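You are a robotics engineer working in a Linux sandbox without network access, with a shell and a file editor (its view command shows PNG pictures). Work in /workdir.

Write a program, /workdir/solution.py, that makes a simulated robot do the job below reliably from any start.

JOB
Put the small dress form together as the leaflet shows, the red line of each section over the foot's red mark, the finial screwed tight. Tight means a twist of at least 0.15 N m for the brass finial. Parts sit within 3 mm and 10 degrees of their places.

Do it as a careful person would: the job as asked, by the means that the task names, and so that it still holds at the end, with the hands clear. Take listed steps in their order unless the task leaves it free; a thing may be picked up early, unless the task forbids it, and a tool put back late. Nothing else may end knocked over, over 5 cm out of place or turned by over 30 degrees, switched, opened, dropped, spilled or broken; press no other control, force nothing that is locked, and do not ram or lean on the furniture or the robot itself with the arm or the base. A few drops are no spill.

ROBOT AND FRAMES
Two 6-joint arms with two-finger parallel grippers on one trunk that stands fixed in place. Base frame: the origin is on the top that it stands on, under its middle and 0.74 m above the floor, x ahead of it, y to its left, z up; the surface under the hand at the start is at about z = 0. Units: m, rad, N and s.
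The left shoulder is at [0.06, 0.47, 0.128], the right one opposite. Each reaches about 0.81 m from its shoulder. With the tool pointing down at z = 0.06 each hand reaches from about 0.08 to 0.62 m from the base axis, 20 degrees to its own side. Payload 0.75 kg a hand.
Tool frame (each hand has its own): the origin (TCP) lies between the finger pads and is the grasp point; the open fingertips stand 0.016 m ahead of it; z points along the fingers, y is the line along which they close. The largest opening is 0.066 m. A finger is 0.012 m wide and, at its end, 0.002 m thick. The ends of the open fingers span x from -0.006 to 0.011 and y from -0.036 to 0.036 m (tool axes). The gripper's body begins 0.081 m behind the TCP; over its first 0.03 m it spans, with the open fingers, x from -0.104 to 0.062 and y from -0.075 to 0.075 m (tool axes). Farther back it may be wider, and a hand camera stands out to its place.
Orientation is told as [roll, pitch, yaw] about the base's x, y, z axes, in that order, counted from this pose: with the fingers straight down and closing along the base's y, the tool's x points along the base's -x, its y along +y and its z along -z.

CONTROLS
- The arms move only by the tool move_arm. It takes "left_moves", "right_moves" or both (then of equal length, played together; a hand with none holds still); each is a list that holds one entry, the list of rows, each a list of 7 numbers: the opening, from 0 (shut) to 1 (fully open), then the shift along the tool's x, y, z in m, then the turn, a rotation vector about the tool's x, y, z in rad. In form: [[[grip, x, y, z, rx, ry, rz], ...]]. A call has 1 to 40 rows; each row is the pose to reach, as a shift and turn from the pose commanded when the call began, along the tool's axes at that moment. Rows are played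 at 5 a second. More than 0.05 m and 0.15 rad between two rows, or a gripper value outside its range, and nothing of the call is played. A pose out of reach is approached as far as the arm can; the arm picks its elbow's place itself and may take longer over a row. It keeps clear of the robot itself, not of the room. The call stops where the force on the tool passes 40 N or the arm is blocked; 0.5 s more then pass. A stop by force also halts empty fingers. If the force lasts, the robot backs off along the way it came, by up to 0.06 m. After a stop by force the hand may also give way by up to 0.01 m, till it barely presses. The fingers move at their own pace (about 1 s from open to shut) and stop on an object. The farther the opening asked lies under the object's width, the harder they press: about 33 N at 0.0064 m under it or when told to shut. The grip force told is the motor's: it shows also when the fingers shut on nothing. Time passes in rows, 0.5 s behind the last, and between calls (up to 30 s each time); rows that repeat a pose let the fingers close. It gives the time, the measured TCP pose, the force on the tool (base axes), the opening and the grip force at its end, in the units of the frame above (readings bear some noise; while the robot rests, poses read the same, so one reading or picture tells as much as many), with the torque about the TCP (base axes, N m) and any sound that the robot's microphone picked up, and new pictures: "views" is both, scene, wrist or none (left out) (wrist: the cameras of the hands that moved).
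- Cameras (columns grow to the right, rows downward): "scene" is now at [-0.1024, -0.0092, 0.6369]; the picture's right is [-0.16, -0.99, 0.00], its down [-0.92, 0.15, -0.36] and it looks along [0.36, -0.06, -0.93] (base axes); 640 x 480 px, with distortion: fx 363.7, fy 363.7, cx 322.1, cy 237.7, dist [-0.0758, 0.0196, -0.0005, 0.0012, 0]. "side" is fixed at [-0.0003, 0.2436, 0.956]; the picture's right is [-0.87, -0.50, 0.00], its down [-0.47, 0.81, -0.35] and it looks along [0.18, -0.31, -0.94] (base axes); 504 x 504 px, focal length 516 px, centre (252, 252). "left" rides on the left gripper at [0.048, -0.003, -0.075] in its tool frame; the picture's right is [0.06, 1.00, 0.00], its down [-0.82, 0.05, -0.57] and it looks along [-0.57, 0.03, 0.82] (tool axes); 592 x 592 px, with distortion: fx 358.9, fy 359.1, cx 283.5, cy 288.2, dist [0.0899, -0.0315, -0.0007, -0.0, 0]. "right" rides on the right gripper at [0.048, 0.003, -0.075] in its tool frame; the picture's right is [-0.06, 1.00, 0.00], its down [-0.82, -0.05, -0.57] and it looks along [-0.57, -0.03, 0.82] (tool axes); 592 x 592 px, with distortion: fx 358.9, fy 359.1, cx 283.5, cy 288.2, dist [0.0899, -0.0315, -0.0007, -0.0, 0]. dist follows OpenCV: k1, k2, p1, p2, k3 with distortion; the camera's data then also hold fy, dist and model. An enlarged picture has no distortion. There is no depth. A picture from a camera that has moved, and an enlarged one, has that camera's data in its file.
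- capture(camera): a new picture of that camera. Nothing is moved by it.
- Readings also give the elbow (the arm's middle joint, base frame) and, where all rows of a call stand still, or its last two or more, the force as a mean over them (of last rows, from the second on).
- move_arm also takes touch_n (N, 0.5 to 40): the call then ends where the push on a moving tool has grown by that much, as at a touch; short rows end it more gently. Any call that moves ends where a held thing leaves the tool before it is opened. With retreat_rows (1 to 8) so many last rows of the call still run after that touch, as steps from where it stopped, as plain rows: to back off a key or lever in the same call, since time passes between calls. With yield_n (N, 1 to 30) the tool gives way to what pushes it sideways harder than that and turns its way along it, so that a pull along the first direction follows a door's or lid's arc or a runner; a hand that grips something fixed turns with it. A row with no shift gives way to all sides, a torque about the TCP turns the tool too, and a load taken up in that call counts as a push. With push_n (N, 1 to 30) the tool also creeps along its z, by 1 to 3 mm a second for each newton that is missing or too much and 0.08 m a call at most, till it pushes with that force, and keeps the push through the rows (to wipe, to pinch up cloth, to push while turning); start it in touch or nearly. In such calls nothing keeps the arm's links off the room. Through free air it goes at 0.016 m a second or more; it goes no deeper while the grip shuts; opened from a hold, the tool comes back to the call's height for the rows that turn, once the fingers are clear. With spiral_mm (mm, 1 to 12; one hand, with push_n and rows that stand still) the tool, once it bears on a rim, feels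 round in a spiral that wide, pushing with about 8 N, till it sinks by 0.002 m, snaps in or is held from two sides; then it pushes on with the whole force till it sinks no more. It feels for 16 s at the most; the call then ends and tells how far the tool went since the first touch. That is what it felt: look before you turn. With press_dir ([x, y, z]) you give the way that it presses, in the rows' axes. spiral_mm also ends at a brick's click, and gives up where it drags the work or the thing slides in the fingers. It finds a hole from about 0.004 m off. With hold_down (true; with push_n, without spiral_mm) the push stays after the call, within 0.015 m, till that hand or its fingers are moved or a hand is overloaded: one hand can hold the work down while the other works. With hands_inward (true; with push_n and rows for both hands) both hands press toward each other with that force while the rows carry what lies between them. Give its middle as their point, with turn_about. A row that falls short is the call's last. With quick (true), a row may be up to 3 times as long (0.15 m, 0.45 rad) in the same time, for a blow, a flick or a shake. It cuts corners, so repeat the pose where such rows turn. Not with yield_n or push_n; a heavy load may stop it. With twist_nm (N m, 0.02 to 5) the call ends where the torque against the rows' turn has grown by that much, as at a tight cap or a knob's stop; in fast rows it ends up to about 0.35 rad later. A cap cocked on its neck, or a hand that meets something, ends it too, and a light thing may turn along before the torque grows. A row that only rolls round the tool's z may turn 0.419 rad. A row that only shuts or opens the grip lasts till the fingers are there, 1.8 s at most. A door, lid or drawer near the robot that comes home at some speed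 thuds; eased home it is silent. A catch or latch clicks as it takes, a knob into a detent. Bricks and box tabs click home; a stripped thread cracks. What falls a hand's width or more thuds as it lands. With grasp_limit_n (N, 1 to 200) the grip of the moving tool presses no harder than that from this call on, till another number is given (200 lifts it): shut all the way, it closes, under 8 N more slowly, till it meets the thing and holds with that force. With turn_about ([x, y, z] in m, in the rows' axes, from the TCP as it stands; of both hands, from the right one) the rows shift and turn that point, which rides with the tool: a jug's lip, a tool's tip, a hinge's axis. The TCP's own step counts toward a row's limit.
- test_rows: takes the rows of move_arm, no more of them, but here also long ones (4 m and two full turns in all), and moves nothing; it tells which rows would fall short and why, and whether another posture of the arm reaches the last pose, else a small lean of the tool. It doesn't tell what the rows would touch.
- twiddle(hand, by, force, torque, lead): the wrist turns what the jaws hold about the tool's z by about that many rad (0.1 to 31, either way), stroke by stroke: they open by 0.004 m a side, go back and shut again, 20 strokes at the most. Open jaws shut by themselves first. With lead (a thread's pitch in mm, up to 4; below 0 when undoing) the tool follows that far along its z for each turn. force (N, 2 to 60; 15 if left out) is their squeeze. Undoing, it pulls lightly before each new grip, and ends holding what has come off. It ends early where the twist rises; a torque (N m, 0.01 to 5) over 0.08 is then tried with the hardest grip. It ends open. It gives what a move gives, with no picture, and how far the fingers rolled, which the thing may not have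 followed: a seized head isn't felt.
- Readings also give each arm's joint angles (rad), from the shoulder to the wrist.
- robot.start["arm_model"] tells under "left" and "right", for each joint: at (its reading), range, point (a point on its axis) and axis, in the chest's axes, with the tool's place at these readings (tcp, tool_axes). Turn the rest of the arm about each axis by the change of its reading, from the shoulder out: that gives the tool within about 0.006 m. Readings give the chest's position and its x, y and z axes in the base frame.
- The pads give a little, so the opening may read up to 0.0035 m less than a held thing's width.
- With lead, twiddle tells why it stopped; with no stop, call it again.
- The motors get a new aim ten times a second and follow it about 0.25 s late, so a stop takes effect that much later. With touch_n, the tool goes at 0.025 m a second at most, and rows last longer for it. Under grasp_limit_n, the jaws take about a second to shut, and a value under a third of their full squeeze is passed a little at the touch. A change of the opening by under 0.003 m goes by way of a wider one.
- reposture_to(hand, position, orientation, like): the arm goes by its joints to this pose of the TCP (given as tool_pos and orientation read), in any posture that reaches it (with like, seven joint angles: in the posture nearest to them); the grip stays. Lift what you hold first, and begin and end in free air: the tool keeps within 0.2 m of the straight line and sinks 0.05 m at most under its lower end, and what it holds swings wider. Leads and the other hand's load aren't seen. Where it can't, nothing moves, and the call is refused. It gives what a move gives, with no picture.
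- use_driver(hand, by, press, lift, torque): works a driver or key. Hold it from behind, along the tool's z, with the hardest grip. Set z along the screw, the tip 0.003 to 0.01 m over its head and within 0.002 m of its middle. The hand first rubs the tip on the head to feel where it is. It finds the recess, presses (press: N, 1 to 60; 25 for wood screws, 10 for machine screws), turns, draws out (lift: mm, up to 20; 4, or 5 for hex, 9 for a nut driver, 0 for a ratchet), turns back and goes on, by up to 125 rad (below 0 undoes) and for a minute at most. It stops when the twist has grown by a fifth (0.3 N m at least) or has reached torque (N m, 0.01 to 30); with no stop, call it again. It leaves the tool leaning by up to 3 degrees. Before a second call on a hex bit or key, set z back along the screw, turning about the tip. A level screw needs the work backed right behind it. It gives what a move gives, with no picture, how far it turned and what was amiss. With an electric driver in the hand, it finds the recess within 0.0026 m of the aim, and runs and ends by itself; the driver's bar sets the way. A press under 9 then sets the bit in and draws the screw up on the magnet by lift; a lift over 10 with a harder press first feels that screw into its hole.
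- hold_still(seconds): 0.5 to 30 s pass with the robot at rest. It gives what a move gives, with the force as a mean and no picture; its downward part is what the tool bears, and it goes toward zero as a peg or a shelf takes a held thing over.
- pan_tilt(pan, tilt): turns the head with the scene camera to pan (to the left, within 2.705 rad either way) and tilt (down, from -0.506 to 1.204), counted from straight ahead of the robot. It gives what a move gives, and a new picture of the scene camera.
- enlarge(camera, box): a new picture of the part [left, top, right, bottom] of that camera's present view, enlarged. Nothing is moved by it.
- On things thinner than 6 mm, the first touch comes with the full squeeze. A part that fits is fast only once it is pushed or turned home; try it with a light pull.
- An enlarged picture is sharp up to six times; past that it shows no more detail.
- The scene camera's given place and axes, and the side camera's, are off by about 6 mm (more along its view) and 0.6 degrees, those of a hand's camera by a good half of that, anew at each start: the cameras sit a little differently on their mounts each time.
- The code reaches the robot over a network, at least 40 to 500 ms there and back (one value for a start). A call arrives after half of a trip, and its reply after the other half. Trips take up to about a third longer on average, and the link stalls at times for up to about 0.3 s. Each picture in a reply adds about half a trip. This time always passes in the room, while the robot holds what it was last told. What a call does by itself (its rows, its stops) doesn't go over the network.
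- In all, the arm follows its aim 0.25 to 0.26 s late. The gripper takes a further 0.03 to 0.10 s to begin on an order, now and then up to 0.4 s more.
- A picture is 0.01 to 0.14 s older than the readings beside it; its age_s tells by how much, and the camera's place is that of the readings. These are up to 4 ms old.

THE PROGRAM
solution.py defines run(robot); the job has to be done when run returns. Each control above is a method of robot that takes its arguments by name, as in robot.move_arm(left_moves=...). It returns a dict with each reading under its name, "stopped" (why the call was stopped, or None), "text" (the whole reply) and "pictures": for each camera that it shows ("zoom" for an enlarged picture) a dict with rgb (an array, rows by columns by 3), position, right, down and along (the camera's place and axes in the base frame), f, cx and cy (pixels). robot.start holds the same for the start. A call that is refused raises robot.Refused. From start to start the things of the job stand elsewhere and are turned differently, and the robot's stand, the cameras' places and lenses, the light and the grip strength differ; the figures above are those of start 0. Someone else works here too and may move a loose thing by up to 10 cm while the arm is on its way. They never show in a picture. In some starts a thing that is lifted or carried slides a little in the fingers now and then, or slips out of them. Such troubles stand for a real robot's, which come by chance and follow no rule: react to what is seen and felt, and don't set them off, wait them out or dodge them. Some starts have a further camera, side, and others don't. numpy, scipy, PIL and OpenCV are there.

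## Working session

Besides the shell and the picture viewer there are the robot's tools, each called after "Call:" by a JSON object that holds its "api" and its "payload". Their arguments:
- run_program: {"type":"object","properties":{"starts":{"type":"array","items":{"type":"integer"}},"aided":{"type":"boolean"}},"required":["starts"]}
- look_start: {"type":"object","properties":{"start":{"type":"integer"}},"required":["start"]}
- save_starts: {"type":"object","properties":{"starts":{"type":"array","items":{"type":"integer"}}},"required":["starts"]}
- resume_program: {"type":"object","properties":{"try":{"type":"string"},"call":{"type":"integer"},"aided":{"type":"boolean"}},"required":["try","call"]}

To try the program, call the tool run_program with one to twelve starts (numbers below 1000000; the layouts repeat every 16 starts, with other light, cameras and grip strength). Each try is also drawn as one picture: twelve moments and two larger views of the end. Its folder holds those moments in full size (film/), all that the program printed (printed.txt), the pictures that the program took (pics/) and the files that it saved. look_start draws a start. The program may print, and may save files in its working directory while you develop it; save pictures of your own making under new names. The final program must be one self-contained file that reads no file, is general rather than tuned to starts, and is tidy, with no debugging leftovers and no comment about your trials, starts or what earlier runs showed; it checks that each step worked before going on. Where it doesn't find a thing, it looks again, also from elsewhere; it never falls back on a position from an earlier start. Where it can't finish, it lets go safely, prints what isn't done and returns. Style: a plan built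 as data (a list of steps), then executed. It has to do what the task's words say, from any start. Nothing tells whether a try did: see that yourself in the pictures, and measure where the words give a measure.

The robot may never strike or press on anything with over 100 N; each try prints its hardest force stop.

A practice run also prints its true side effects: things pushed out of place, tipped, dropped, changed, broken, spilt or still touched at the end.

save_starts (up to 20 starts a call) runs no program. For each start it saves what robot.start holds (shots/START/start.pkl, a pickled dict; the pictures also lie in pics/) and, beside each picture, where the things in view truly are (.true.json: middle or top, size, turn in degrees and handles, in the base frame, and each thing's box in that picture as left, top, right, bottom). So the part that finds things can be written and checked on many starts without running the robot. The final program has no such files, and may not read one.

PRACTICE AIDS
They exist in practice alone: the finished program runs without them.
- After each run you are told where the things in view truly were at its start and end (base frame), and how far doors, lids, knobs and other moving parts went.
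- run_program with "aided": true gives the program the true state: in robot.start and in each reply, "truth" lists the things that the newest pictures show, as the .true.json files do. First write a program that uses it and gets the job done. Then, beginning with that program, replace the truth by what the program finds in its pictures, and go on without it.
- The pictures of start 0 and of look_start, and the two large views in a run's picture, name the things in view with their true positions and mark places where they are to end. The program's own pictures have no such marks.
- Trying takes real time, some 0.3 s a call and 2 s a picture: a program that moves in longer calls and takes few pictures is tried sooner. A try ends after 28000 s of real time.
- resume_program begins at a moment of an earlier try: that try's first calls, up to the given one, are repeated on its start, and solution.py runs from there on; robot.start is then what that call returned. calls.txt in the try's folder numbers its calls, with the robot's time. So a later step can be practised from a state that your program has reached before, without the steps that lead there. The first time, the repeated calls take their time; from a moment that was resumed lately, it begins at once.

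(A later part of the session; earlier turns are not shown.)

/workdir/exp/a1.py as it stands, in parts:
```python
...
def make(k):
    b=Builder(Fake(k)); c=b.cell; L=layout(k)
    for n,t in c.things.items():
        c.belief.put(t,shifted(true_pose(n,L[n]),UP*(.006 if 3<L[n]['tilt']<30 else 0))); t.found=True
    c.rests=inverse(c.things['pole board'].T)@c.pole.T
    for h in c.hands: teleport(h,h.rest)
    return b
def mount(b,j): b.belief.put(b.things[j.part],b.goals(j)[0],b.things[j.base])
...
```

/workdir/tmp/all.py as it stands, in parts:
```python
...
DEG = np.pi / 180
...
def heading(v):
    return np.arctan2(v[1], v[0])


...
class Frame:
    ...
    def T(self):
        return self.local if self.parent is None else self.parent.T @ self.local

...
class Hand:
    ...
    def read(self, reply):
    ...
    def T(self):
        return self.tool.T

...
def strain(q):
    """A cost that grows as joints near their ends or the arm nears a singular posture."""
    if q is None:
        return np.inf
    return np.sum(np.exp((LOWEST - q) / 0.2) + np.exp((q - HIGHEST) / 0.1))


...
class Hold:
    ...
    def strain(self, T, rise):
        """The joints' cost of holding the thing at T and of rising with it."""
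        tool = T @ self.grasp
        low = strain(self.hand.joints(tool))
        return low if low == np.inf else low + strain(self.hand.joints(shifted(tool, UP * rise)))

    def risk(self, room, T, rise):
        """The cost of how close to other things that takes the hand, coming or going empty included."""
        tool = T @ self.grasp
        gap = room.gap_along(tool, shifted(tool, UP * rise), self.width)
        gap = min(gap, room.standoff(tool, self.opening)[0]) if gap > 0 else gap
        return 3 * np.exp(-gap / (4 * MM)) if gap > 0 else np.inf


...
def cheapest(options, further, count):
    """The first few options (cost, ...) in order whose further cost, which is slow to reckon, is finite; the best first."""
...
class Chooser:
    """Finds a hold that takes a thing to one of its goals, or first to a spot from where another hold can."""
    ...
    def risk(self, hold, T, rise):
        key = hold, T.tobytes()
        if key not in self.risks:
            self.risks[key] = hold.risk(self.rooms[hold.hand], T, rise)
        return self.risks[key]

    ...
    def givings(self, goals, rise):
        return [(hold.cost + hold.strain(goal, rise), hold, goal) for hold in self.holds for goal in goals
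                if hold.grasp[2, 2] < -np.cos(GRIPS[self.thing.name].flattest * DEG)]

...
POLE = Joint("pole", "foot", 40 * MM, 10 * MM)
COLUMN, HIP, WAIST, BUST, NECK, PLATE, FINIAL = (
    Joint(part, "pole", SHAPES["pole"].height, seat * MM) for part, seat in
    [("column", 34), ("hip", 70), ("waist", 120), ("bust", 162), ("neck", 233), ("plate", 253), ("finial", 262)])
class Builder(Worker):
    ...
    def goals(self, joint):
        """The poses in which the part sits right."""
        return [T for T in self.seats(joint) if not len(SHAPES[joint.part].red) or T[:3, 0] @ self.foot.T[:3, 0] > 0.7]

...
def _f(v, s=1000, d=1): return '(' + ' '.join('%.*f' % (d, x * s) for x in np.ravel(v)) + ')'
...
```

```bash
cd /workdir && cat exp/kin.py exp/a1.py; cat build.sh exp/wrap.py; cat tmp/k1.txt tmp/k2.txt | cut -c1-260
```

```text
# planner on the true layouts, without a robot
exec(open('exp/a1.py').read().split("if __name__")[0])
def desc(h): return '%s%d/%d'%(h.hand.side[0],np.round(np.degrees(np.arccos(-h.grasp[2,2]))*np.sign(-h.grasp[2,0]+1e-9)),round(h.shakiness/.8))
def dry(b,joints=(POLE,COLUMN,HIP,WAIST,BUST,NECK,PLATE,FINIAL)):
    out=[]
    def push(t,g):
        hand,first,shift=b.choose_push(t,g); out.append('PUSH-%s-%s(%d,%d)@%d'%(t.name,hand.side[0],*shift[:2]*1000,wrap(heading(first[:3,2])-heading(shift))/DEG)); t.local=shifted(t.local,shift)
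    def pick(hold,t,lift):
        out.append(desc(hold)); hold.hand.held=t
    def set_down(hand,T): out.append('>(%d,%d)'%tuple(T[:2,3]*1000)); b.belief.put(hand.held,T); hand.held=None
    b.push,b.pick,b.set_down=push,pick,set_down; b.withdraw=b.locate=lambda *a:None
    for j in joints:
        t0=time.time(); out.append('| '+j.part[:3])
        try: b.fetch(j).held=None
        except Trouble as e: out.append('X:'+str(e))
        mount(b,j)
        if time.time()-t0>6: out.append('%.0fs'%(time.time()-t0))
    return ' '.join(out)
if __name__=='__main__':
  for k in range(int(sys.argv[1]),int(sys.argv[2])): print(k,dry(make(k)),flush=True)
exec(open('exp/replay.py').read())
import time
class Fake:
    class Refused(Exception): pass
    def __init__(s,k): s.start=pickle.load(open(f'shots/{k%16}/start.pkl','rb'))
def teleport(h,T):
    h.linkage.read=h.joints(T); h.linkage.nudge(0)
def make(k):
    b=Builder(Fake(k)); c=b.cell; L=layout(k)
    for n,t in c.things.items():
        c.belief.put(t,shifted(true_pose(n,L[n]),UP*(.006 if 3<L[n]['tilt']<30 else 0))); t.found=True
    c.rests=inverse(c.things['pole board'].T)@c.pole.T
    for h in c.hands: teleport(h,h.rest)
    return b
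def mount(b,j): b.belief.put(b.things[j.part],b.goals(j)[0],b.things[j.base])
if __name__=='__main__':
  for k in range(16):
    b=make(k); mount(b,POLE); mount(b,COLUMN); t=time.time()
    print(k,_f(b.foot.T[:2,3],d=0),'%.0f'%(heading(b.foot.T[:3,0])/DEG),['%.2f'%b.awkwardness(j,np.zeros(3)) for j in (HIP,WAIST,BUST,FINIAL)],'%.1fs'%(time.time()-t),flush=True)
#!/bin/sh
export LC_ALL=C
if [ "$1" = final ]; then cat src/*.py > solution.py; else cat src/*.py $1 exp/wrap.py > solution.py; fi
python -m py_compile solution.py


# ================================================================ development only
import pickle, time, traceback, sys
_LOG = {'replies': [], 'lines': []}
_T0 = time.time()
_TN={'foot':'iron foot','pole':'square pole','column':'wooden column','hip':'hip section','waist':'waist section','bust':'bust section','neck':'neck piece','plate':'neck plate','finial':'brass finial'}
def note(*a):
    _LOG['lines'].append('%3d ' % len(_LOG['replies']) + ' '.join(str(x) for x in a))
def _strip(r):
    return {k: ({c: {a: b for a, b in p.items() if a != 'rgb'} for c, p in v.items()} if k == 'pictures' else v) for k, v in r.items()}
def _f(v, s=1000, d=1): return '(' + ' '.join('%.*f' % (d, x * s) for x in np.ravel(v)) + ')'
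def _tw(t): return _f(t[:3]) + _f(t[3:], 57.3)
class Recorder:
    def __init__(s, robot):
        s._r, s.start, s.Refused = robot, robot.start, robot.Refused
        _LOG['start'] = _strip(robot.start)
    def __getattr__(s, name):
        def call(**k):
            try: r = getattr(s._r, name)(**k)
            except s.Refused as e:
                _LOG['replies'].append((name, k, {'refused': str(e)})); note(name, 'REFUSED', e); raise
            _LOG['replies'].append((name, k, _strip(r)))
            if r.get('stopped'): note(name, 'STOPPED', r['stopped'])
            if 'sound' in r.get('text', '').lower(): note('SOUND', [l for l in r['text'].split('\n') if 'sound' in l.lower()])
            return r
        return call
def _spy(cls, name, before=None, after=None):
    f = getattr(cls, name)
    def g(*a, **k):
        c = before(*a, **k) if before else None
        r = f(*a, **k)
        if after: after(c, r, *a, **k)
        return r
    setattr(cls, name, g)
_last = {}
def _fit_after(c, r, *a, **k): _last.setdefault('fits', []).append(r)
_spy(View, 'fit', after=_fit_after)
def _sight_before(cell, view, thing, *a, **k):
    _last['fits'] = []; return inverse(view.camera.T) @ thing.T, cell.belief.doubt(thing, view.camera, thing.shape.middle)
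def _sight_after(c, r, cell, view, thing, *a, **k):
    if _last['fits']:
        b = max(_last['fits'], key=lambda s: s.share); M = pose(None, thing.shape.middle)
        note('   see', 'scene' if view.camera is cell.scene else 'hand', thing.name, r, '%.2f n%d d%.1f' % (b.share, b.count, c[1] * 1000) + (' first %.2f' % _last['fits'][0].share if len(_last['fits']) > 1 else ''), _tw(twist_between(view.camera.T @ c[0] @ M, (thing.T if r else b.T) @ M)))
_spy(Cell, 'sight', _sight_before, _sight_after)
_spy(Cell, 'find', after=lambda c, r, cell, view, t: note('  find', t.name, t.found, _f(t.middle, d=0), 'tilt %.0f' % (angle_between(t.T[:3, 2], UP) / DEG)))
_spy(Cell, 'best_option', after=lambda c, r, cell, view, t: note('   cand', t.name, '%.2f' % r[0]))
def _follow_after(c, r, hand, lines, *a, **k):
    note('  move', hand.side, len(lines), 'to', _f(hand.T[:3, 3], d=0), 'err', _tw(twist_between(hand.shoulder.T @ tool_pose(lines[-1][-1]) @ hand.tool.local, hand.T)), 'F', _f(_LOG['replies'][-1][2][hand.side + '_ft_force'], 1, 0))
_spy(Hand, 'follow', after=_follow_after)
_spy(Hand, 'open_to', after=lambda c, r, hand, w: note('  grip', hand.side, '%.1f -> %.1f' % (w * 1000, hand.width * 1000)))
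_spy(Chooser, 'choose', after=lambda c, r, ch, *a, **k: note(' choose NONE') if r[0] is None else note(' choose', ch.thing.name, r[0].hand.side, 'angle %.0f' % (np.degrees(np.arccos(-r[0].grasp[2, 2])) * np.sign(1e-9 - r[0].grasp[2, 0])), _f(r[0].grasp[:3, 3]), 'direct' if r[1] is None else _f(r[1][:3, 3], d=0)))
for _c in (Worker, Builder):
    for _n in list(vars(_c)):
        if callable(vars(_c)[_n]) and _n not in ('__init__', 'travel', 'viewpoints', 'goals', 'seats', 'nearest_goal', 'height_on', 'pin_on', 'stack', 'loosen_stand', 'seated', 'view_from', 'withdraw', 'confirm_front', 'check_hold', 'locate', 'awkwardness', 'red_line_errors', 'over_finial') and not isinstance(vars(_c)[_n], (staticmethod, type)):
            _spy(_c, _n, before=lambda self, *a, _n=_n, **k: (_last.update(builder=self), note(_n.upper(), *[getattr(x, 'name', getattr(x, 'side', getattr(x, 'part', ''))) for x in a], '%.0fs' % (time.time() - _T0))))
for _s in PLAN: _s.skill = getattr(Builder, _s.skill.__name__)
_spy(Builder, 'height_on', after=lambda c, r, b, j, *a: b.things[j.part].parent is not None and note('  height', j.part, _tw(twist_between(b.nearest_goal(j), b.things[j.part].T))))
_spy(Worker, 'choose_push', after=lambda c, r, *a: note('  push', r[0].side, _f(r[1][:3, 3]), _f(r[1][:3, 2], 1), _f(r[2])))
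_spy(Hand, 'twist', after=lambda c, r, h: note('  twist %.3f' % r, 'q5 %.2f' % h.linkage.read[5], _f(h.T[:3, 3])))
_spy(Hand, 'roll_to', after=lambda c, r, h, *a, **k: note('  roll', r, 'q5 %.2f' % h.linkage.read[5], _f(h.T[:3, 3])))
_spy(Cell, 'check_front', after=lambda c, r, cell, v, t, h: t.front < 40 and note('   front', t.name, '%.0f' % t.front))
_spy(Builder, 'red_line_errors', after=lambda c, r, b: note('  red lines', _f(r, 57.3)))
_spy(Builder, 'awkwardness', after=lambda c, r, b, j, s=None: s is None and note('  awkward', j.part, '%.2f' % r))
_init = Trouble.__init__
Trouble.__init__ = lambda self, *a: (note('TROUBLE', *a), _init(self, *a))[1]
_run = run
def run(robot):
    try: _run(Recorder(robot))
    except Exception as e:
        note(traceback.format_exc()); print('EXC', repr(e)[:300])
        if (type(robot).__name__ == 'Replay'): raise
    finally:
        if not (type(robot).__name__ == 'Replay'):
            open('notes.txt', 'w').write('\n'.join(_LOG['lines']) + '\n'); pickle.dump(_LOG, open('log.pkl', 'wb'))
            print('calls', len(_LOG['replies']), 'real %.0fs' % (time.time() - _T0), 'cpu %.0fs' % time.process_time(), 'troubles', sum('TROUBLE' in l for l in _LOG['lines']))
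# ---- snapshots for resume_program
import io, base64, zlib
def _statics():
    d = {('shape', k): v for k, v in SHAPES.items()}
    d.update({('cls', k): v for k, v in globals().items() if isinstance(v, type) and v.__module__ == __name__})
    d.update({('looks', k): v for k, v in LOOKS.items()})
    return d
def snapshot(b):
    ids = {id(v): k for k, v in _statics().items()}; ids[id(b.cell.robot)] = ('robot', '')
    class P(pickle.Pickler):
        def persistent_id(s, o): return ids.get(id(o))
    lens = b.cell.lens
    if lens: b.cell.lens = dict(lens, rgb=np.zeros(lens['rgb'].shape[:2] + (0,), np.uint8))
    f = io.BytesIO(); P(f).dump(b); b.cell.lens = lens
    return zlib.compress(f.getvalue())
def restore(blob, robot):
    st = _statics(); st['robot', ''] = robot
    class U(pickle.Unpickler):
        def persistent_load(s, k): return st[tuple(k)]
    b = U(io.BytesIO(zlib.decompress(blob))).load(); _last['builder'] = b
    b.__dict__.setdefault('pushed_by', np.zeros(3)); b.__dict__.setdefault('pushed_for', None)
    b.cell.__dict__.setdefault('random', np.random.default_rng(0))
    return b
_carry = carry_out
def carry_out(builder, step):
    _LOG.setdefault('snaps', {})[PLAN.index(step)] = (len(_LOG['replies']), snapshot(builder))
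    return _carry(builder, step)
0 | pol r62/0 | col r56/0 | hip PUSH-foot-r(0,15)@20 l0/0 >(79,220) l56/0 76s | wai PUSH-foot-r(3,14)@-20 r45/0 62s | bus l-15/0 >(202,196) l45/0 | nec l45/0 12s | pla l15/0 | fin PUSH-foot-r(-10,10)@0 r0/0 >(300,-19) l0/0 22s
1 | pol r68/0 | col r56/0 | hip l56/0 | wai l45/0 | bus PUSH-bust-l(-51,-29)@-44 l-15/0 >(142,196) l45/0 43s | nec PUSH-foot-l(-10,-10)@0 r30/0 49s | pla PUSH-foot-l(-10,-10)@0 l45/0 37s | fin r0/1
2 | pol r68/0 | col r56/0 | hip l56/0 | wai l-15/0 >(260,259) l56/0 | bus l30/0 | nec PUSH-foot-r(-20,36)@0 r45/0 50s | pla l15/0 | fin l0/0
3 | pol r68/0 | col r56/0 | hip l0/0 >(300,80) r56/0 | wai l45/0 | bus r56/0 | nec PUSH-foot-r(-16,28)@0 r30/0 53s | pla l15/0 | fin r-15/0 >(300,20) l0/0 8s
4 | pol r68/0 | col r56/0 | hip l-15/0 >(140,199) r56/0 | wai l-45/0 >(99,219) l45/0 | bus l45/0 | nec PUSH-foot-l(-7,-12)@0 r30/0 49s | pla PUSH-foot-l(-10,-10)@0 l30/0 36s | fin r-30/0 >(160,-199) r0/0 10s
5 | pol r68/0 | col r56/0 | hip l0/0 >(340,60) r56/0 | wai l45/0 | bus l30/0 | nec PUSH-foot-l(-12,-7)@0 r30/0 52s | pla PUSH-foot-l(-12,-7)@0 l-30/0 36s | fin l-15/0 >(280,-19) r0/0 9s
6 | pol r68/0 | col r56/0 | hip PUSH-foot-l(-21,-36)@0 l-15/0 >(200,120) r56/0 67s | wai l-30/0 >(199,119) r56/0 | bus l0/0 >(216,97) r56/0 | nec l30/0 | pla l30/0 | fin r0/0
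7 | pol r68/0 | col r56/0 | hip l-15/0 >(199,260) l56/0 | wai l0/0 >(240,199) l56/0 | bus r45/0 | nec PUSH-foot-l(-21,-36)@0 l30/0 45s | pla l30/0 | fin r0/0
8 | pol r62/1 | col l56/1 12s | hip PUSH-hip-l(77,-20)@45 l-15/0 >(338,320) l56/0 48s | wai l45/0 | bus l45/0 | nec PUSH-foot-l(-10,-10)@0 l30/0 50s | pla PUSH-foot-l(-10,-10)@0 r30/0 35s | fin r0/0
9 | pol r68/0 | col l56/0 7s | hip l-15/0 >(379,320) l56/0 | wai r45/0 | bus l30/0 | nec PUSH-foot-r(-20,36)@0 r30/0 45s | pla l15/0 | fin r-30/2 >(320,0) l0/0 11s
10 | pol r68/0 | col r56/0 10s | hip l-15/0 >(159,180) r56/0 | wai l-15/0 >(80,180) r56/0 | bus l-15/0 >(123,222) r56/0 | nec PUSH-foot-l(-16,-28)@0 r15/0 53s | pla r30/0 | fin r0/0
11 | pol r62/0 | col r56/0 | hip l56/0 | wai l15/0 >(320,59) l56/0 | bus l45/0 | nec PUSH-foot-l(-23,-23)@0 r15/0 51s | pla l30/0 | fin r-30/0 >(160,-219) r0/0 9s
12 | pol r62/0 | col r56/0 | hip l-15/0 >(381,120) r56/0 | wai l-15/0 >(219,140) r56/0 | bus l-15/0 >(197,163) r45/0 | nec PUSH-foot-l(-16,-28)@0 r30/0 47s | pla r15/0 | fin r0/0
13 | pol r68/0 | col r56/0 8s | hip l56/0 | wai l15/0 >(100,180) l56/0 | bus l-45/0 | nec PUSH-foot-l(-20,-11)@0 r30/0 53s | pla l-30/1 >(80,220) l30/0 9s | fin l-15/0 >(280,0) r0/0 10s
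14 | pol r62/0 | col r56/0 | hip l-15/0 >(358,300) l56/0 | wai r45/0 | bus l45/0 | nec PUSH-foot-l(-21,-36)@0 r30/0 49s | pla l-30/0 | fin r0/0
15 | pol r62/0 | col r56/0 | hip l56/0 | wai l-15/0 >(80,179) l56/0 | bus l45/0 | nec PUSH-foot-r(-16,28)@0 r45/0 43s | pla l15/0 | fin l0/0
```

```bash
cd /workdir && cat src/b_shapes.py src/e_fit.py src/f_find.py
```

```text
# ---------------------------------------------------------------- shapes

def thinned(points, spacing):
    points = points.reshape(-1, 3)
    return points[np.unique(np.round(points / spacing), axis=0, return_index=True)[1]]


class Lathe:
    """A round or oval solid. Rings in mm: z, half width, then half depths to the front (-y) and the back."""

    def __init__(self, rings, sharp=(), power=2.0):
        rings = np.array([(list(r) + [r[1]] * 2)[:4] for r in rings], float) * MM
        breaks = sorted({0, len(rings) - 1, *sharp})
        self.power, self.skins, profile = power, [], []
        angles = np.linspace(0, 2 * np.pi, 96, endpoint=False)
        for first, last in zip(breaks, breaks[1:]):
            part = rings[first:last + 1]
            along = np.r_[0, np.cumsum(norm(np.diff(part[:, :2], axis=0)))]
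            dense = PchipInterpolator(along, part)(np.linspace(0, along[-1], int(along[-1] / MM) + 3))
            points = self.surface(dense, angles)
            around = np.roll(points, -1, 1) - np.roll(points, 1, 1)
            self.skins.append((points, unit(np.cross(around, np.gradient(points, axis=0))), unit(around)))
            profile.append(dense)
        self.profile = np.vstack(profile)
        below = [np.tile(-UP, (len(angles), 1))] + [skin[1][-1] for skin in self.skins]
        above = [skin[1][0] for skin in self.skins] + [np.tile(UP, (len(angles), 1))]
        rims = [(skin[0][0], skin[2][0]) for skin in self.skins] + [(self.skins[-1][0][-1], self.skins[-1][2][-1])]
        self.edges = np.vstack([np.stack([*rim, a, b], 1) for rim, a, b in zip(rims, below, above)])
        wide = self.profile.max(0)
        self.box = np.array([[-wide[1], -wide[2], rings[0, 0]], [wide[1], wide[3], rings[-1, 0]]])

    def surface(self, rings, angles):
        c, s = np.cos(angles), np.sin(angles)
        scale = (abs(c) ** self.power + abs(s) ** self.power) ** (-1 / self.power)
        x, y = rings[:, 1:2] * c * scale, np.where(s < 0, rings[:, 2:3], rings[:, 3:4]) * s * scale
        return np.stack([x, y, rings[:, :1] + 0 * x], -1)

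    def depth(self, X):
        """About how deep points lie inside; negative outside."""
        x, y, z = np.moveaxis(X, -1, 0)
        wide, front, back = (np.interp(z, self.profile[:, 0], self.profile[:, k]) for k in (1, 2, 3))
        deep = np.where(y < 0, front, back)
        radius = (abs(x / wide) ** self.power + abs(y / deep) ** self.power) ** (1 / self.power)
        return np.minimum((1 - radius) * deep, np.minimum(z - self.box[0, 2], self.box[1, 2] - z))

    def outline(self, eye):
        """Points where the smooth sides turn away from the eye, and the outline's direction there."""
        found = []
        for points, normals, _ in self.skins:
            facing = np.sum(normals * (eye - points), -1)
            for axis in (0, 1):
                beside = np.roll(facing, -1, axis)
                cross = facing * beside < 0
                if axis == 0:
                    cross[-1] = False
                t = (facing[cross] / (facing[cross] - beside[cross]))[:, None]
                X, N = (a[cross] * (1 - t) + np.roll(a, -1, axis)[cross] * t for a in (points, normals))
                found.append(np.stack([X, unit(np.cross(N, eye - X)), N, N], 1))
        return np.vstack(found)

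    def cloud(self, spacing):
        """Points on the convex hull."""
        z, sizes = self.profile[:, 0], self.profile[:, 1:]
        heights = np.linspace(z[0], z[-1], int(np.ptp(z) / MM) + 2)
        t = (heights[:, None, None] - z[:, None]) / (z - z[:, None] + 1e-12)
        chords = sizes[:, None] + t[..., None] * (sizes - sizes[:, None])
        hull = np.c_[heights, np.where((abs(t - 0.5) < 0.501)[..., None], chords, 0).max((1, 2))]
        ends = [hull[k] * [1, s, s, s] for k in (0, -1) for s in np.arange(0, 1, MM / hull[k, 1])]
        return thinned(self.surface(np.vstack([hull, ends]), np.arange(0, 2 * np.pi, 0.02)), spacing)


class Prism:
    """A solid of rectangular rings in mm: z and a half width, or z, x0, x1, y0, y1."""

    def __init__(self, rings, hollow=False):
        self.rings = np.array([r if len(r) == 5 else (r[0], -r[1], r[1], -r[1], r[1]) for r in rings], float) * MM
        corners = np.array([[(x0, y0, z), (x1, y0, z), (x1, y1, z), (x0, y1, z)] for z, x0, x1, y0, y1 in self.rings])
        around = np.roll(corners, -1, 1) - corners
        sides = unit(np.cross(around[:-1], np.diff(corners, axis=0))) * (-1 if hollow else 1)
        faces = np.concatenate([np.tile(-UP, (1, 4, 1)), sides, np.tile(UP, (1, 4, 1))])
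        lines = [(corners[i, k], around[i, k], faces[i, k], faces[i + 1, k])
                 for i in range(len(corners)) for k in range(4)]
        if not hollow:
            lines += [(corners[i, k], corners[i + 1, k] - corners[i, k], sides[i, k - 1], sides[i, k])
                      for i in range(len(sides)) for k in range(4)]
        self.edges = np.array([(start + run * (j + 0.5) / n, unit(run), a, b) for start, run, a, b in lines
                               for n in [int(np.clip(norm(run) / MM, 1, 150))] for j in range(n)])
        self.corners, self.box = corners, np.array([corners.min((0, 1)), corners.max((0, 1))])

    def side_depth(self, X):
        x, y, z = np.moveaxis(X, -1, 0)
        x0, x1, y0, y1 = (np.interp(z, self.rings[:, 0], self.rings[:, k]) for k in (1, 2, 3, 4))
        return np.minimum(np.minimum(x - x0, x1 - x), np.minimum(y - y0, y1 - y))

    def depth(self, X):
        return np.minimum(self.side_depth(X), np.minimum(X[..., 2] - self.box[0, 2], self.box[1, 2] - X[..., 2]))

    def outline(self, eye):
        return np.zeros((0, 4, 3))

    def cloud(self, spacing):
        """Points on the faces."""
        c = self.corners
        sides = [(c[i, k - 1], c[i, k], c[i + 1, k], c[i + 1, k - 1]) for i in range(len(c) - 1) for k in range(4)]
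        points = []
        for a, b, d, e in [c[0], c[-1], *sides]:
            u = np.linspace(0, 1, int(max(norm(b - a), norm(d - e)) / spacing) + 2)[:, None, None]
            v = np.linspace(0, 1, int(norm(e - a) / spacing) + 2)[:, None]
            points.append(((a + u * (b - a)) * (1 - v) + (e + u * (d - e)) * v).reshape(-1, 3))
        return thinned(np.vstack(points), spacing / 2)


class Shape:
    """Solids with perhaps a square hole along z and a red line down the front of the first solid."""

    def __init__(self, solids, hole=None, red=0.0, spacing=2.5 * MM):
        self.solids, self.hole, self.red = solids, hole, np.zeros((0, 4, 3))
        edges = [s.edges for s in solids] + ([hole.edges] if hole else [])
        if red:
            angles = -np.pi / 2 + np.array([-red, 0, red])
            band = solids[0].surface(solids[0].profile, angles)
            run = unit(np.gradient(band, axis=0))
            normal = unit(np.cross([1, 0, 0], run[:, 1]))
            left, self.red, right = (np.stack([band[:, k], run[:, k], normal, normal], 1) for k in range(3))
            edges += [left, right]
        self.edges = np.vstack(edges)
        self.box = np.array([np.min([s.box[0] for s in solids], 0), np.max([s.box[1] for s in solids], 0)])
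        self.middle = self.box.mean(0)
        self.corners = np.array(list(itertools.product(*self.box.T)))
        self.height = self.box[1, 2]
        self.cloud = np.vstack([s.cloud(spacing) for s in solids])

    def facing(self, eye):
        """The edges and outlines that face the eye: rows of point, direction and the normals of both faces."""
        toward = unit(eye - self.edges[:, 0])
        front = np.sum(self.edges[:, 2:] * toward[:, None], -1).max(1) > 0.05
        return np.vstack([self.edges[front]] + [s.outline(eye) for s in self.solids])

    def hides(self, X, eye, margin):
        """Which of the points lie behind this shape, grown by the margin, as seen from the eye."""
        hidden = np.zeros(len(X), bool)
        ray = eye - X + 1e-9
        steps = np.linspace(0.1, 1, 18) ** 2
        for solid in self.solids:
            ends = (solid.box + [[-margin], [margin]] - X[:, None]) / ray[:, None]
            near, far = np.maximum(ends.min(1).max(1), 0), np.minimum(ends.max(1).min(1), 1)
            rows = np.flatnonzero((far > near) & ~hidden)
            if len(rows):
                P = X[rows, None] + ray[rows, None] * (near[rows, None] + (far - near)[rows, None] * steps)[..., None]
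                depth = solid.depth(P)
                if self.hole and margin < 0:
                    depth = np.minimum(depth, -self.hole.side_depth(P))
                hidden[rows] = depth.max(1) > -margin
        return hidden


# ---------------------------------------------------------------- fitting shapes to pictures

def told_pose(picture):
    u, _, vt = np.linalg.svd(np.array([picture["right"], picture["down"], picture["along"]]).T)
    return pose(u @ vt, picture["position"])


def undistorted(picture):
    rgb = np.ascontiguousarray(picture["rgb"])
    if "dist" not in picture:
        return rgb
    lens, pinhole = (np.array([[picture["f"], 0, picture["cx"] - 0.5], [0, picture[fy], picture["cy"] - 0.5], [0, 0, 1]])
                     for fy in ("fy", "f"))
    maps = cv2.initUndistortRectifyMap(lens, np.array(picture["dist"]), None, pinhole, rgb.shape[1::-1], cv2.CV_32FC1)
    return cv2.remap(rgb, *maps, cv2.INTER_CUBIC, borderMode=cv2.BORDER_REPLICATE)


def stitched(tiles):
    """One picture from enlarged ones of a camera that stood still."""
    f = tiles[0]["f"]
    ends = np.array([(np.array([[0, 0], t["rgb"].shape[1::-1]]) - [t["cx"], t["cy"]]) * f / t["f"] for t in tiles])
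    centre, size = -ends[:, 0].min(0) - 8, (np.ptp(ends, axis=(0, 1)) - 16).astype(int)
    rgb = np.zeros((size[1], size[0], 3), np.uint8)
    for border in (cv2.BORDER_REPLICATE, cv2.BORDER_TRANSPARENT):
        for tile in tiles:
            scale = f / tile["f"]
            warp = np.c_[np.eye(2) * scale, centre - 0.5 - scale * (np.array([tile["cx"], tile["cy"]]) - 0.5)]
            cv2.warpAffine(np.ascontiguousarray(tile["rgb"]), warp, tuple(size.tolist()), rgb, cv2.INTER_LINEAR, border)
    return dict(tiles[0], rgb=rgb, cx=centre[0], cy=centre[1])


@dataclass
class Sighting:
    """A pose fitted to a picture, the edges' weight and pull on it, and the share of the points that lie on edges."""
    T: np.ndarray
    weight: np.ndarray
    pull: np.ndarray
    share: float
    count: int


class View:
    """A picture and the frame of the camera that took it."""

    def __init__(self, picture, camera):
        self.camera, self.f, self.rgb = camera, picture["f"], undistorted(picture)
        self.centre = np.array([picture["cx"], picture["cy"]]) - 0.5
        self.size = np.array(self.rgb.shape[1::-1])
        r, g, b = np.moveaxis(np.log(cv2.GaussianBlur(self.rgb.astype(np.float32), (0, 0), 0.7) + 25), -1, 0)
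        self.tones = np.dstack([(r + g + b) / 3, (r - g) * 1.5, (g - b) * 1.2])
        self.grain = 1.5 * np.median(norm(np.diff(self.tones[::4], axis=1))) + 0.002
        self.maps = {}

    @property
    def eye(self):
        return self.camera.T[:3, 3]

    def scale(self, X):
        """Pixels to the metre at this point."""
        return self.f / max(apply(inverse(self.camera.T), X)[2], 0.02)

    def project(self, X):
        Y = apply(inverse(self.camera.T), X)
        return self.f * Y[..., :2] / np.maximum(Y[..., 2:], 1e-3) + self.centre

    def ray(self, pixel):
        flat = (np.asarray(pixel) - self.centre) / self.f
        return unit(np.concatenate([flat, np.ones_like(flat[..., :1])], -1) @ self.camera.T[:3, :3].T)

    def at_height(self, pixel, z):
        ray = self.ray(pixel)
        return self.eye + ray * (z - self.eye[2]) / ray[..., 2:]

    def inside(self, pixels, border=3):
        return np.all((pixels > border) & (pixels < self.size - 1 - border), -1)

    def sample(self, image, pixels):
        at = pixels.astype(np.float32).reshape(len(pixels), -1, 2)
        values = cv2.remap(image, at, None, cv2.INTER_LINEAR, borderMode=cv2.BORDER_REPLICATE)
        return values.reshape(pixels.shape[:-1] + image.shape[2:])

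    @cached_property
    def shades(self):
        r, g, b = np.moveaxis(np.log(cv2.GaussianBlur(self.rgb.astype(np.float32), (0, 0), 1) + 8), -1, 0)
        shades = np.dstack([(r + g + b) / 3, r - g, g - b])
        some = shades[::6, ::6].reshape(-1, 3)
        grey = (norm(some[:, 1:] - [0, 0.05]) < 0.14) & (some[:, 0] > 4.3)
        return shades - (np.median(some[grey], 0) if grey.sum() > 100 else np.float32([4.8, 0, 0.05]))

    def colour(self, pixels, *names):
        """How far, from 0 to 1, the picture shows one of these colours there."""
        shades = self.sample(self.shades, pixels)
        within = [np.minimum(shades - COLOURS[name][0], COLOURS[name][1] - shades) / [0.15, 0.04, 0.04] for name in names]
        return np.clip(0.7 + np.min(within, -1), 0, 1).max(0) * self.inside(pixels, 0)

    def trace(self, shape, T, hiders=(), spacing=5):
        """Points and directions, in the shape's frame, of its edges that this picture should show."""
        rows = shape.facing(apply(inverse(T), self.eye))
        X = apply(T, rows[:, 0])
        pixels = self.project(X)
        along = self.project(X + rows[:, 1] @ T[:3, :3].T * MM) - pixels
        shown = np.flatnonzero(self.inside(pixels) & (norm(along) * norm(X - self.eye) > 0.15 * self.f * MM))
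        shown = shown[in_sight(X[shown], self.eye, [(shape, T, -0.12 * MM), *hiders])]
        cells = (pixels[shown] // spacing) @ [3, 30000] + np.arctan2(*along[shown].T) % np.pi // (np.pi / 3)
        return rows[shown[np.unique(cells, return_index=True)[1]], :2]

    def lay(self, T, trace):
        """The traced points in the base frame and in the picture, and their normals in the picture."""
        X = apply(T, trace[:, 0])
        pixels = self.project(X)
        along = unit(self.project(X + trace[:, 1] @ T[:3, :3].T * 1e-4) - pixels)
        return X, pixels, along[:, ::-1] * [1, -1]

    def edges_across(self, pixels, normals, reach):
        """The offsets and the clearness of the edges that cross each normal."""
        steps = np.arange(-reach - 2, reach + 3)
        aside = normals[:, ::-1] * [1, -1]
        places = pixels[:, None] + normals[:, None] * steps[:, None]
        strips = np.array([self.sample(self.tones, places + k * aside[:, None]) for k in (-2, 0, 2)])
        across = norm(np.gradient(strips.mean(0), axis=1))
        lengthwise = norm(strips[2] - strips[0]) / 4
        before, here, after = across[:, :-2], across[:, 1:-1], across[:, 2:]
        peak = (here > before) & (here >= after) & (here > 2 * lengthwise[:, 1:-1]) & self.inside(places[:, 1:-1], 1)
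        offsets = steps[1:-1] + 0.5 * (before - after) / np.minimum(before - 2 * here + after, -1e-9)
        strength = np.maximum(here - self.grain, 0)
        return np.where(peak, offsets, 0), peak * strength / (strength + 2.5 * self.grain)

    def line_maps(self, cell):
        """For eight directions, how clearly an edge of it passes through or beside each cell of the picture."""
        if cell not in self.maps:
            gx, gy = (cv2.Sobel(self.tones, cv2.CV_32F, *k, scale=1 / 8) for k in ((1, 0), (0, 1)))
            double = np.sum(gx * gx - gy * gy, -1) + 2j * np.sum(gx * gy, -1)
            strength = np.maximum(np.sqrt(abs(double)) - 1.5 * self.grain, 0)
            strength, angle = strength / (strength + 3 * self.grain), np.angle(double)
            square = np.ones((cell, cell), np.uint8)
            maps = [cv2.dilate((strength * np.clip(3 * np.cos(angle - k * np.pi / 4) - 1.8, 0, 1)).astype(np.float32),
                               square)[cell // 2::cell, cell // 2::cell] for k in range(8)]
            self.maps[cell] = [np.pad(cv2.GaussianBlur(m, (0, 0), 0.6), 60) for m in maps]
        return self.maps[cell]

    def colour_map(self, cell, names):
        if (cell, names) not in self.maps:
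            pixels = np.dstack(np.meshgrid(*(np.arange(cell // 2, size, cell) for size in self.size)))
            self.maps[cell, names] = np.pad(self.colour(pixels, *names).astype(np.float32), 60)
        return self.maps[cell, names]

    def slide(self, T, trace, reach, coarseness=0.9 * MM, patches=()):
        """The pose, shifted across the view by up to the reach, that lays the most points on edges, and its score.

        Patches of pixels, colours and a weight add to the score where they come to lie on those colours.
        """
        X, pixels, normals = self.lay(T, trace[::len(trace) // 200 + 1])
        middle = X.mean(0)
        cell = int(np.clip(round(self.scale(middle) * coarseness), 2, 6))
        n = int(np.clip(reach * self.scale(middle) / cell, 1, 59))

        def gathered(maps, pixels):
            spots = (np.clip(pixels + 0.5, 0, self.size - 1) // cell).astype(int) + 60
            return sum(m[y - n:y + n + 1, x - n:x + n + 1] for m, (x, y) in zip(maps, spots)) / len(spots)

        kinds = np.round(np.arctan2(normals[:, 1], normals[:, 0]) * 8 / np.pi).astype(int) % 8
        score = gathered([self.line_maps(cell)[k] for k in kinds], pixels)
        for patch, names, weight in patches:
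            score += weight * gathered(itertools.repeat(self.colour_map(cell, names)), patch)
        gy, gx = np.mgrid[-n:n + 1, -n:n + 1]
        best = np.argmax(score * (1 - 0.1 * (gx ** 2 + gy ** 2) / n ** 2))
        ray = self.ray(self.project(middle) + cell * np.array([gx.flat[best], gy.flat[best]]))
        return shifted(T, self.eye + ray * norm(middle - self.eye) - middle), score.flat[best]

    def edge_terms(self, T, trace, spread):
        """The weight of the twist that would bring the traced points onto their likeliest edges, and its pull."""
        X, pixels, normals = self.lay(T, trace)
        offsets, clearness = self.edges_across(pixels, normals, int(2.5 * spread) + 1)
        likely = clearness * np.exp(-0.5 * (offsets / spread) ** 2)
        misses, trust = offsets[np.arange(len(X)), likely.argmax(1)], likely.max(1) ** 2 / (likely.sum(1) + 0.05)
        R = self.camera.T[:3, :3]
        Y = (X - self.eye) @ R
        slope = np.c_[normals, -np.sum(normals * Y[:, :2], 1) / Y[:, 2]] * self.f / Y[:, 2:] @ R.T
        J = np.c_[slope, np.cross(X - T[:3, 3], slope)]
        noise = 0.4 + 0.15 * spread ** 2 + (0.15 * MM * self.f / Y[:, 2]) ** 2
        weighted = J.T * trust / noise * min(1, 60 / len(X))
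        return weighted @ J, weighted @ misses

    def fit(self, shape, T, prior, covariance, hiders=(), spreads=(8, 5, 3, 2, 1.3, 1.3)):
        """Moves the shape from T till its edges lie on the picture's, held toward a prior pose."""
        for round_, spread in enumerate(spreads):
            if round_ % 2 == 0:
                trace = self.trace(shape, T, hiders)
            if len(trace) < 8:
                return Sighting(T, np.zeros((6, 6)), np.zeros(6), 0.0, 0)
            for _ in range(2):
                weight, pull = self.edge_terms(T, trace, spread)
                step = np.linalg.solve(np.eye(6) + covariance @ weight, covariance @ pull + twist_between(T, prior))
                T, pull = nudged(T, step), pull - weight @ step
        X, pixels, normals = self.lay(T, trace)
        offsets, clearness = self.edges_across(pixels, normals, 3)
        near = abs(offsets) < 0.8 + 0.2 * MM * self.scale(X.mean(0))
        return Sighting(T, weight, pull, float(np.minimum(2 * clearness * near, 1).max(1).mean()), len(trace))


def in_sight(X, eye, hiders):
    """Which points none of the hiders (shape, pose, margin) hides from the eye."""
    clear = np.ones(len(X), bool)
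    for shape, T, margin in hiders:
        local = inverse(T)
        clear[clear] = ~shape.hides(apply(local, X[clear]), apply(local, eye), margin)
    return clear


# ---------------------------------------------------------------- finding things

HALF_TURN = pose(about_z(np.pi))


def red_vote(view, shape, T, hiders):
    """Millimetres of the red line that show where they should, less those that face the camera well and don't."""
    X = apply(T, shape.red[:, 0])
    facing = np.sum(shape.red[:, 2] @ T[:3, :3].T * unit(view.eye - X), 1)
    shown = np.flatnonzero((facing > 0.2) & view.inside(view.project(X)))
    shown = shown[in_sight(X[shown], view.eye, [(shape, T, -0.3 * MM), *hiders])]
    if not len(shown):
        return 0.0
    across = X[shown, None] + np.outer([-3, -1.5, 0, 1.5, 3], T[:3, 0]) * MM
    red = view.colour(view.project(across), "red").max(1)
    return red.sum() - (np.sum(facing[shown] > 0.5) if red.sum() < 3 else 0)


def mark_of(thing, tilt):
    """What gives the thing away at this tilt: a colour or the hole, its place on the thing and its radius."""
    if thing.looks.mark == "canvas" and tilt in (0, 180):
        return "hole", UP * thing.shape.height * (tilt == 0), 6 * MM
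    box = thing.shape.solids[1].box if thing.name == "pole" else thing.shape.box
    return thing.looks.mark, box.mean(0), np.sort(box[1] - box[0])[1] / 2


def seeds(view, mark, radius, height, hiders, count=5):
    """Places at this height where the mark gathers at about its size."""
    step = max(2 * MM, radius / 20)
    grid = np.stack(np.meshgrid(*(np.arange(a, b, step) for a, b in TABLE.T), [height]), -1)[:, :, 0]
    pixels = view.project(grid)

    def blur(values, size):
        return cv2.GaussianBlur(values.astype(np.float32), (0, 0), size / step)

    if mark == "hole":
        light, wood = blur(view.sample(view.shades, pixels)[..., 0], MM), blur(view.colour(pixels, "wood"), MM)
        ring = [np.round(level(a)[:2] * 11 * MM / step).astype(int) for a in np.arange(12) * np.pi / 6]
        light_around, wood_around = (np.array([np.roll(m, k, (0, 1)) for k in ring]) for m in (light, wood))
        gathered = (light_around.mean(0) - 0.5 * light_around.std(0) - blur(light, 3 * MM) - 0.15) * wood_around.mean(0)
    else:
        marked = view.colour(pixels, mark)
        gathered = blur(marked, 0.55 * radius) - 2 * blur(marked, 2 * radius)
    peaks = (gathered == cv2.dilate(gathered, np.ones([int(2 * radius / step) | 1] * 2, np.uint8))) & (gathered > 0.03)
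    places = grid[peaks][np.argsort(-gathered[peaks])]
    return places[in_sight(places + 0.03 * (places - view.eye), view.eye, hiders) | (radius > 0.05)][:count]


def rest_spreads(thing, T):
    """How far a thing that was just found may be from where it seems, as the arguments of scatter."""
    middle = pose(None, apply(T, thing.shape.middle))
    if thing.name in FLAT:
        return np.array([20, 20, 0.3]) * MM, np.array([0.1, 0.1, 20]) * DEG, middle
    return np.array([20, 20, 5]) * MM, np.array([4 if thing.name == "pole" else 10] * 2 + [30]) * DEG, middle


def leaning(thing):
    """The upset of a thing that leans on a board's edge in another way than is believed."""
    return 3 * MM, np.array([11, 11, 8]) * DEG, pose(None, thing.middle)


def pushed(thing):
    """The upset of a flat thing that someone has pushed over the table."""
    return np.array([35, 35, 0.1]) * MM, np.array([0.1, 0.1, 12]) * DEG, pose(None, thing.middle)


def patches(view, thing, T):
    """Pixels just inside the thing's outline, which should show its colours, and just outside, which shouldn't."""
    shape = thing.shape
    cloud = shape.solids[0].corners.reshape(-1, 3) if thing.name == "pole" else shape.cloud[::len(shape.cloud) // 500 + 1]
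    hull = cv2.convexHull(view.project(apply(T, cloud)).astype(np.float32))[:, 0]
    loop = np.vstack([hull, hull[:1]])
    run = np.r_[0, np.cumsum(norm(np.diff(loop, axis=0)))]
    rim = np.stack([np.interp(np.arange(40) * run[-1] / 40, run, loop[:, k]) for k in (0, 1)], 1)
    outward = unit(np.roll(rim, -1, 0) - np.roll(rim, 1, 0))[:, ::-1] * [1, -1]
    aside = outward * view.scale(T[:3, 3]) * (3 * MM + 0.02 * np.ptp(shape.box, axis=0)[0])
    return [(rim - aside, thing.looks.colours, 0.5), (rim + aside, (thing.looks.mark,), -0.5)]


def likeness(view, thing, sighting, hiders):
    """How well edges, colours and the red line agree with the thing in that pose."""
    if sighting.count < 20:
        return 0.0
    within, without = (view.colour(patch[view.inside(patch) | ~view.inside(patch).any()], *names).mean()
                       for patch, names, _ in patches(view, thing, sighting.T))
    return (sighting.share * min(1, (within - without) / 0.6)
            + 0.06 * np.tanh(red_vote(view, thing.shape, sighting.T, hiders) / 15))


def laid_out(view, thing, R, spot, place, reach):
    """The score and the pose of the thing, turned so, where it fits best with its spot about at the place."""
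    T, score = pose(R, place - R @ spot), 0.0
    for _ in range(1 + (reach > 40 * MM)):
        trace = view.trace(thing.shape, T, spacing=4)
        if len(trace) > 20:
            T, score = view.slide(T, trace, reach, 2 * MM + reach / 25, patches(view, thing, T))
            T = pose(R, view.at_height(view.project(apply(T, spot)), place[2]) - R @ spot)
    return score, T


def refined(view, thing, T, hiders, slack):
    """Likeness and pose of the thing, fitted from T on. Slack is the covariance that the camera's error adds."""
    sighting = view.fit(thing.shape, T, T, scatter(T, *rest_spreads(thing, T)) + slack(T), hiders)
    tilt = angle_between(sighting.T[:3, 2], UP) / DEG
    off = min(abs(tilt - abs(resting)) for resting in thing.looks.tilts) * DEG
    return likeness(view, thing, sighting, hiders) - 0.04 * (tilt > 45) - 0.5 * off ** 2, sighting.T


def candidates(view, thing, hiders, slack):
    """Likeness and pose of the thing wherever it may be."""
    results = []
    for tilt in thing.looks.tilts:
        mark, spot, radius = mark_of(thing, tilt)
        tipped = about_x(tilt * DEG)
        height = spot @ tipped[2] - (thing.shape.cloud @ tipped[2]).min() + (0 if thing.name in FLAT else 5 * MM)
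        for place in seeds(view, mark, radius, height, hiders):
            tried = [laid_out(view, thing, about_z(yaw * DEG) @ tipped, spot, place, 4 * MM + 0.5 * radius)
                     for yaw in thing.looks.turns]
            results += [refined(view, thing, T, hiders, slack)
                        for score, T in sorted(tried, key=lambda t: -t[0])[:3] if score > 0.4]
    return results
```

```bash
cd /workdir && export LC_ALL=C OMP_NUM_THREADS=1 && ./build.sh && cat exp/replay.py && cat > exp/k5.py <<'E'
exec(open('exp/a1.py').read().split("if __name__")[0])
for k in range(int(sys.argv[1]),int(sys.argv[2])):
    b=make(k); out=[]
    for j in (POLE,COLUMN,HIP,WAIST,BUST,NECK,PLATE,FINIAL):
        ch=Chooser(b.cell,b.things[j.part]); g=ch.givings(b.goals(j),j.rise)
        o=cheapest(g,lambda h,T:ch.risk(h,T,j.rise),4)
        out.append('%s %s'%(j.part[:3],'inf' if not o else '%.2f(%.2f+%.2f)'%(o[0][0],o[0][1].cost,o[0][1].strain(o[0][2],j.rise))))
        mount(b,j)
    print(k,_f(b.foot.T[:2,3],d=0),'%.0f'%(heading(b.foot.T[:3,0])/DEG),' '.join(out),flush=True)
E
(python exp/k5.py 0 8 > tmp/k1.txt & python exp/k5.py 8 16 > tmp/k2.txt; wait); cat tmp/k1.txt tmp/k2.txt
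```

```text
# usage: R=replay('runs/xxx',stop=N)  -> runs the present source on the logged replies up to call N; builder in _last['builder']
import sys,glob,json,pickle,os; sys.path.insert(0,'/workdir')
_src=''.join(open(f).read() for f in sorted(glob.glob('/workdir/src/*.py')))
if os.environ.get('OLD'): _src=open(os.environ['OLD']+'/solution.py').read()
else: _src+=(open(os.environ['EXTRA']).read() if os.environ.get('EXTRA') else '')+open('/workdir/exp/wrap.py').read()
open('/workdir/tmp/all.py','w').write(_src); exec(compile(_src,'/workdir/tmp/all.py','exec'))
exec('from tools_m'+open('/workdir/exp/dev.py').read().split('from tools_m')[1])
class Stop(BaseException): pass
class Replay:
    class Refused(Exception): pass
    def __init__(s,d,stop):
        s.d,s.stop,s.n=d,stop,0; s.log=pickle.load(open(d+'/log.pkl','rb')); s.files=sorted(glob.glob(d+'/pics/[0-9]*.png')); s.start=s.fill(s.log['start'],0)
    def fill(s,r,n):
        for c,p in r.get('pictures',{}).items(): f=next(f for f in s.files if f.endswith(c+'.png')); s.files.remove(f); p['rgb']=cv2.imread(f)[:,:,::-1].copy(); s.last=f
        return r
    def __getattr__(s,name):
        def call(**k):
            if s.n>=min(s.stop,len(s.log['replies'])): raise Stop
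            nm,kk,r=s.log['replies'][s.n]; s.n+=1
            if nm!=name or k.keys()!=kk.keys(): print('DIVERGED at',s.n,nm,name); raise Stop
            if 'refused' in r: s.skipped=s.__dict__.get('skipped',0)+1; raise s.Refused(r['refused'])
            return s.fill(r,s.n-s.__dict__.get('skipped',0))
        return call
VIEWS=[]
_spy(View,'__init__',after=lambda c,r,v,*a:(VIEWS.append(v),VIEWS.__delitem__(slice(0,-4))))
def replay(d,stop=10**6):
    try: run(Replay(d,stop))
    except Stop: pass
    return _last['builder']
def overlay(b,view,s=1):
    c=b.cell; im=None
    for t in c.found(): im=draw(view,[(t.shape,t.T)],c.hiders(view,t),s,im=im)
    return im
0 (134 -20) -90 pol 0.30(0.07+0.22) col 0.80(0.03+0.05) hip 0.98(0.07+0.91) wai 1.14(0.58+0.40) bus 0.38(0.08+0.24) nec 2.85(0.00+0.03) pla 1.05(0.00+0.10) fin 2.45(0.00+1.60)
1 (190 -76) -91 pol 2.42(0.07+0.01) col 0.78(0.03+0.02) hip 0.47(0.07+0.40) wai 0.63(0.10+0.39) bus 0.30(0.08+0.16) nec 2.84(0.00+0.02) pla 0.99(0.00+0.04) fin 1.17(0.00+0.32)
2 (238 32) -28 pol 0.06(0.03+0.02) col 0.78(0.03+0.04) hip 0.16(0.07+0.09) wai 0.30(0.00+0.07) bus 0.19(0.10+0.06) nec 2.63(0.00+0.04) pla 1.14(0.00+0.17) fin inf
3 (154 11) 107 pol 0.08(0.03+0.04) col 0.79(0.03+0.03) hip 0.26(0.07+0.19) wai 0.40(0.00+0.17) bus 0.22(0.08+0.08) nec 2.63(0.00+0.04) pla 1.12(0.00+0.15) fin inf
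4 (166 -35) 97 pol 0.41(0.03+0.37) col 0.79(0.03+0.03) hip 0.39(0.07+0.32) wai 0.55(0.00+0.32) bus 0.27(0.08+0.13) nec 2.56(0.00+0.03) pla 1.03(0.00+0.08) fin 1.86(0.00+1.01)
5 (139 -35) 104 pol 0.16(0.03+0.11) col 1.48(0.03+0.03) hip 0.31(0.07+0.24) wai 0.45(0.00+0.22) bus 0.24(0.08+0.10) nec 2.55(0.00+0.03) pla 1.02(0.00+0.07) fin 1.64(0.00+0.79)
6 (155 12) 168 pol 0.19(0.03+0.14) col 0.79(0.03+0.03) hip 0.91(0.07+0.83) wai 1.19(0.10+0.90) bus 0.46(0.08+0.08) nec 2.67(0.00+0.08) pla 1.10(0.00+0.15) fin inf
7 (190 4) -91 pol 1.72(0.17+0.03) col 0.81(0.03+0.05) hip 0.48(0.07+0.41) wai 0.75(0.00+0.52) bus 0.31(0.08+0.17) nec 2.52(0.00+0.05) pla 1.20(0.00+0.25) fin inf
8 (188 -60) -90 pol 0.98(0.17+0.16) col 0.78(0.03+0.02) hip 0.48(0.07+0.41) wai 0.65(0.00+0.44) bus 0.30(0.08+0.16) nec 2.84(0.00+0.02) pla 1.00(0.00+0.05) fin 1.35(0.00+0.50)
9 (193 3) -92 pol 1.05(0.17+0.03) col 0.78(0.03+0.04) hip 0.43(0.07+0.37) wai 0.69(0.00+0.45) bus 0.30(0.08+0.16) nec 2.52(0.00+0.05) pla 1.22(0.00+0.27) fin inf
10 (260 -44) -142 pol 0.07(0.03+0.04) col 0.79(0.03+0.03) hip 0.23(0.07+0.16) wai 0.39(0.00+0.18) bus 0.23(0.08+0.09) nec 2.86(0.00+0.04) pla 1.10(0.00+0.16) fin inf
11 (181 -22) -117 pol 0.09(0.03+0.05) col 0.80(0.03+0.05) hip 0.13(0.07+0.06) wai 0.29(0.00+0.06) bus 0.19(0.10+0.05) nec 2.85(0.00+0.04) pla 1.08(0.00+0.13) fin inf
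12 (241 -36) 30 pol 0.08(0.03+0.05) col 0.79(0.03+0.03) hip 0.14(0.07+0.07) wai 0.30(0.00+0.07) bus 0.19(0.08+0.05) nec 2.86(0.00+0.04) pla 1.10(0.00+0.16) fin inf
13 (142 -14) 26 pol 0.06(0.03+0.02) col 0.80(0.03+0.04) hip 0.15(0.07+0.08) wai 0.32(0.00+0.11) bus 0.17(0.08+0.03) nec 2.86(0.00+0.04) pla 1.06(0.00+0.13) fin inf
14 (238 -20) -3 pol 0.12(0.03+0.02) col 0.79(0.03+0.04) hip 0.18(0.07+0.06) wai 0.30(0.00+0.07) bus 0.21(0.10+0.07) nec 2.87(0.00+0.05) pla 1.21(0.00+0.25) fin inf
15 (232 35) -113 pol 0.07(0.03+0.04) col 0.78(0.03+0.03) hip 0.11(0.07+0.04) wai 0.27(0.00+0.04) bus 0.17(0.10+0.03) nec 2.86(0.00+0.04) pla 1.11(0.00+0.15) fin inf
```

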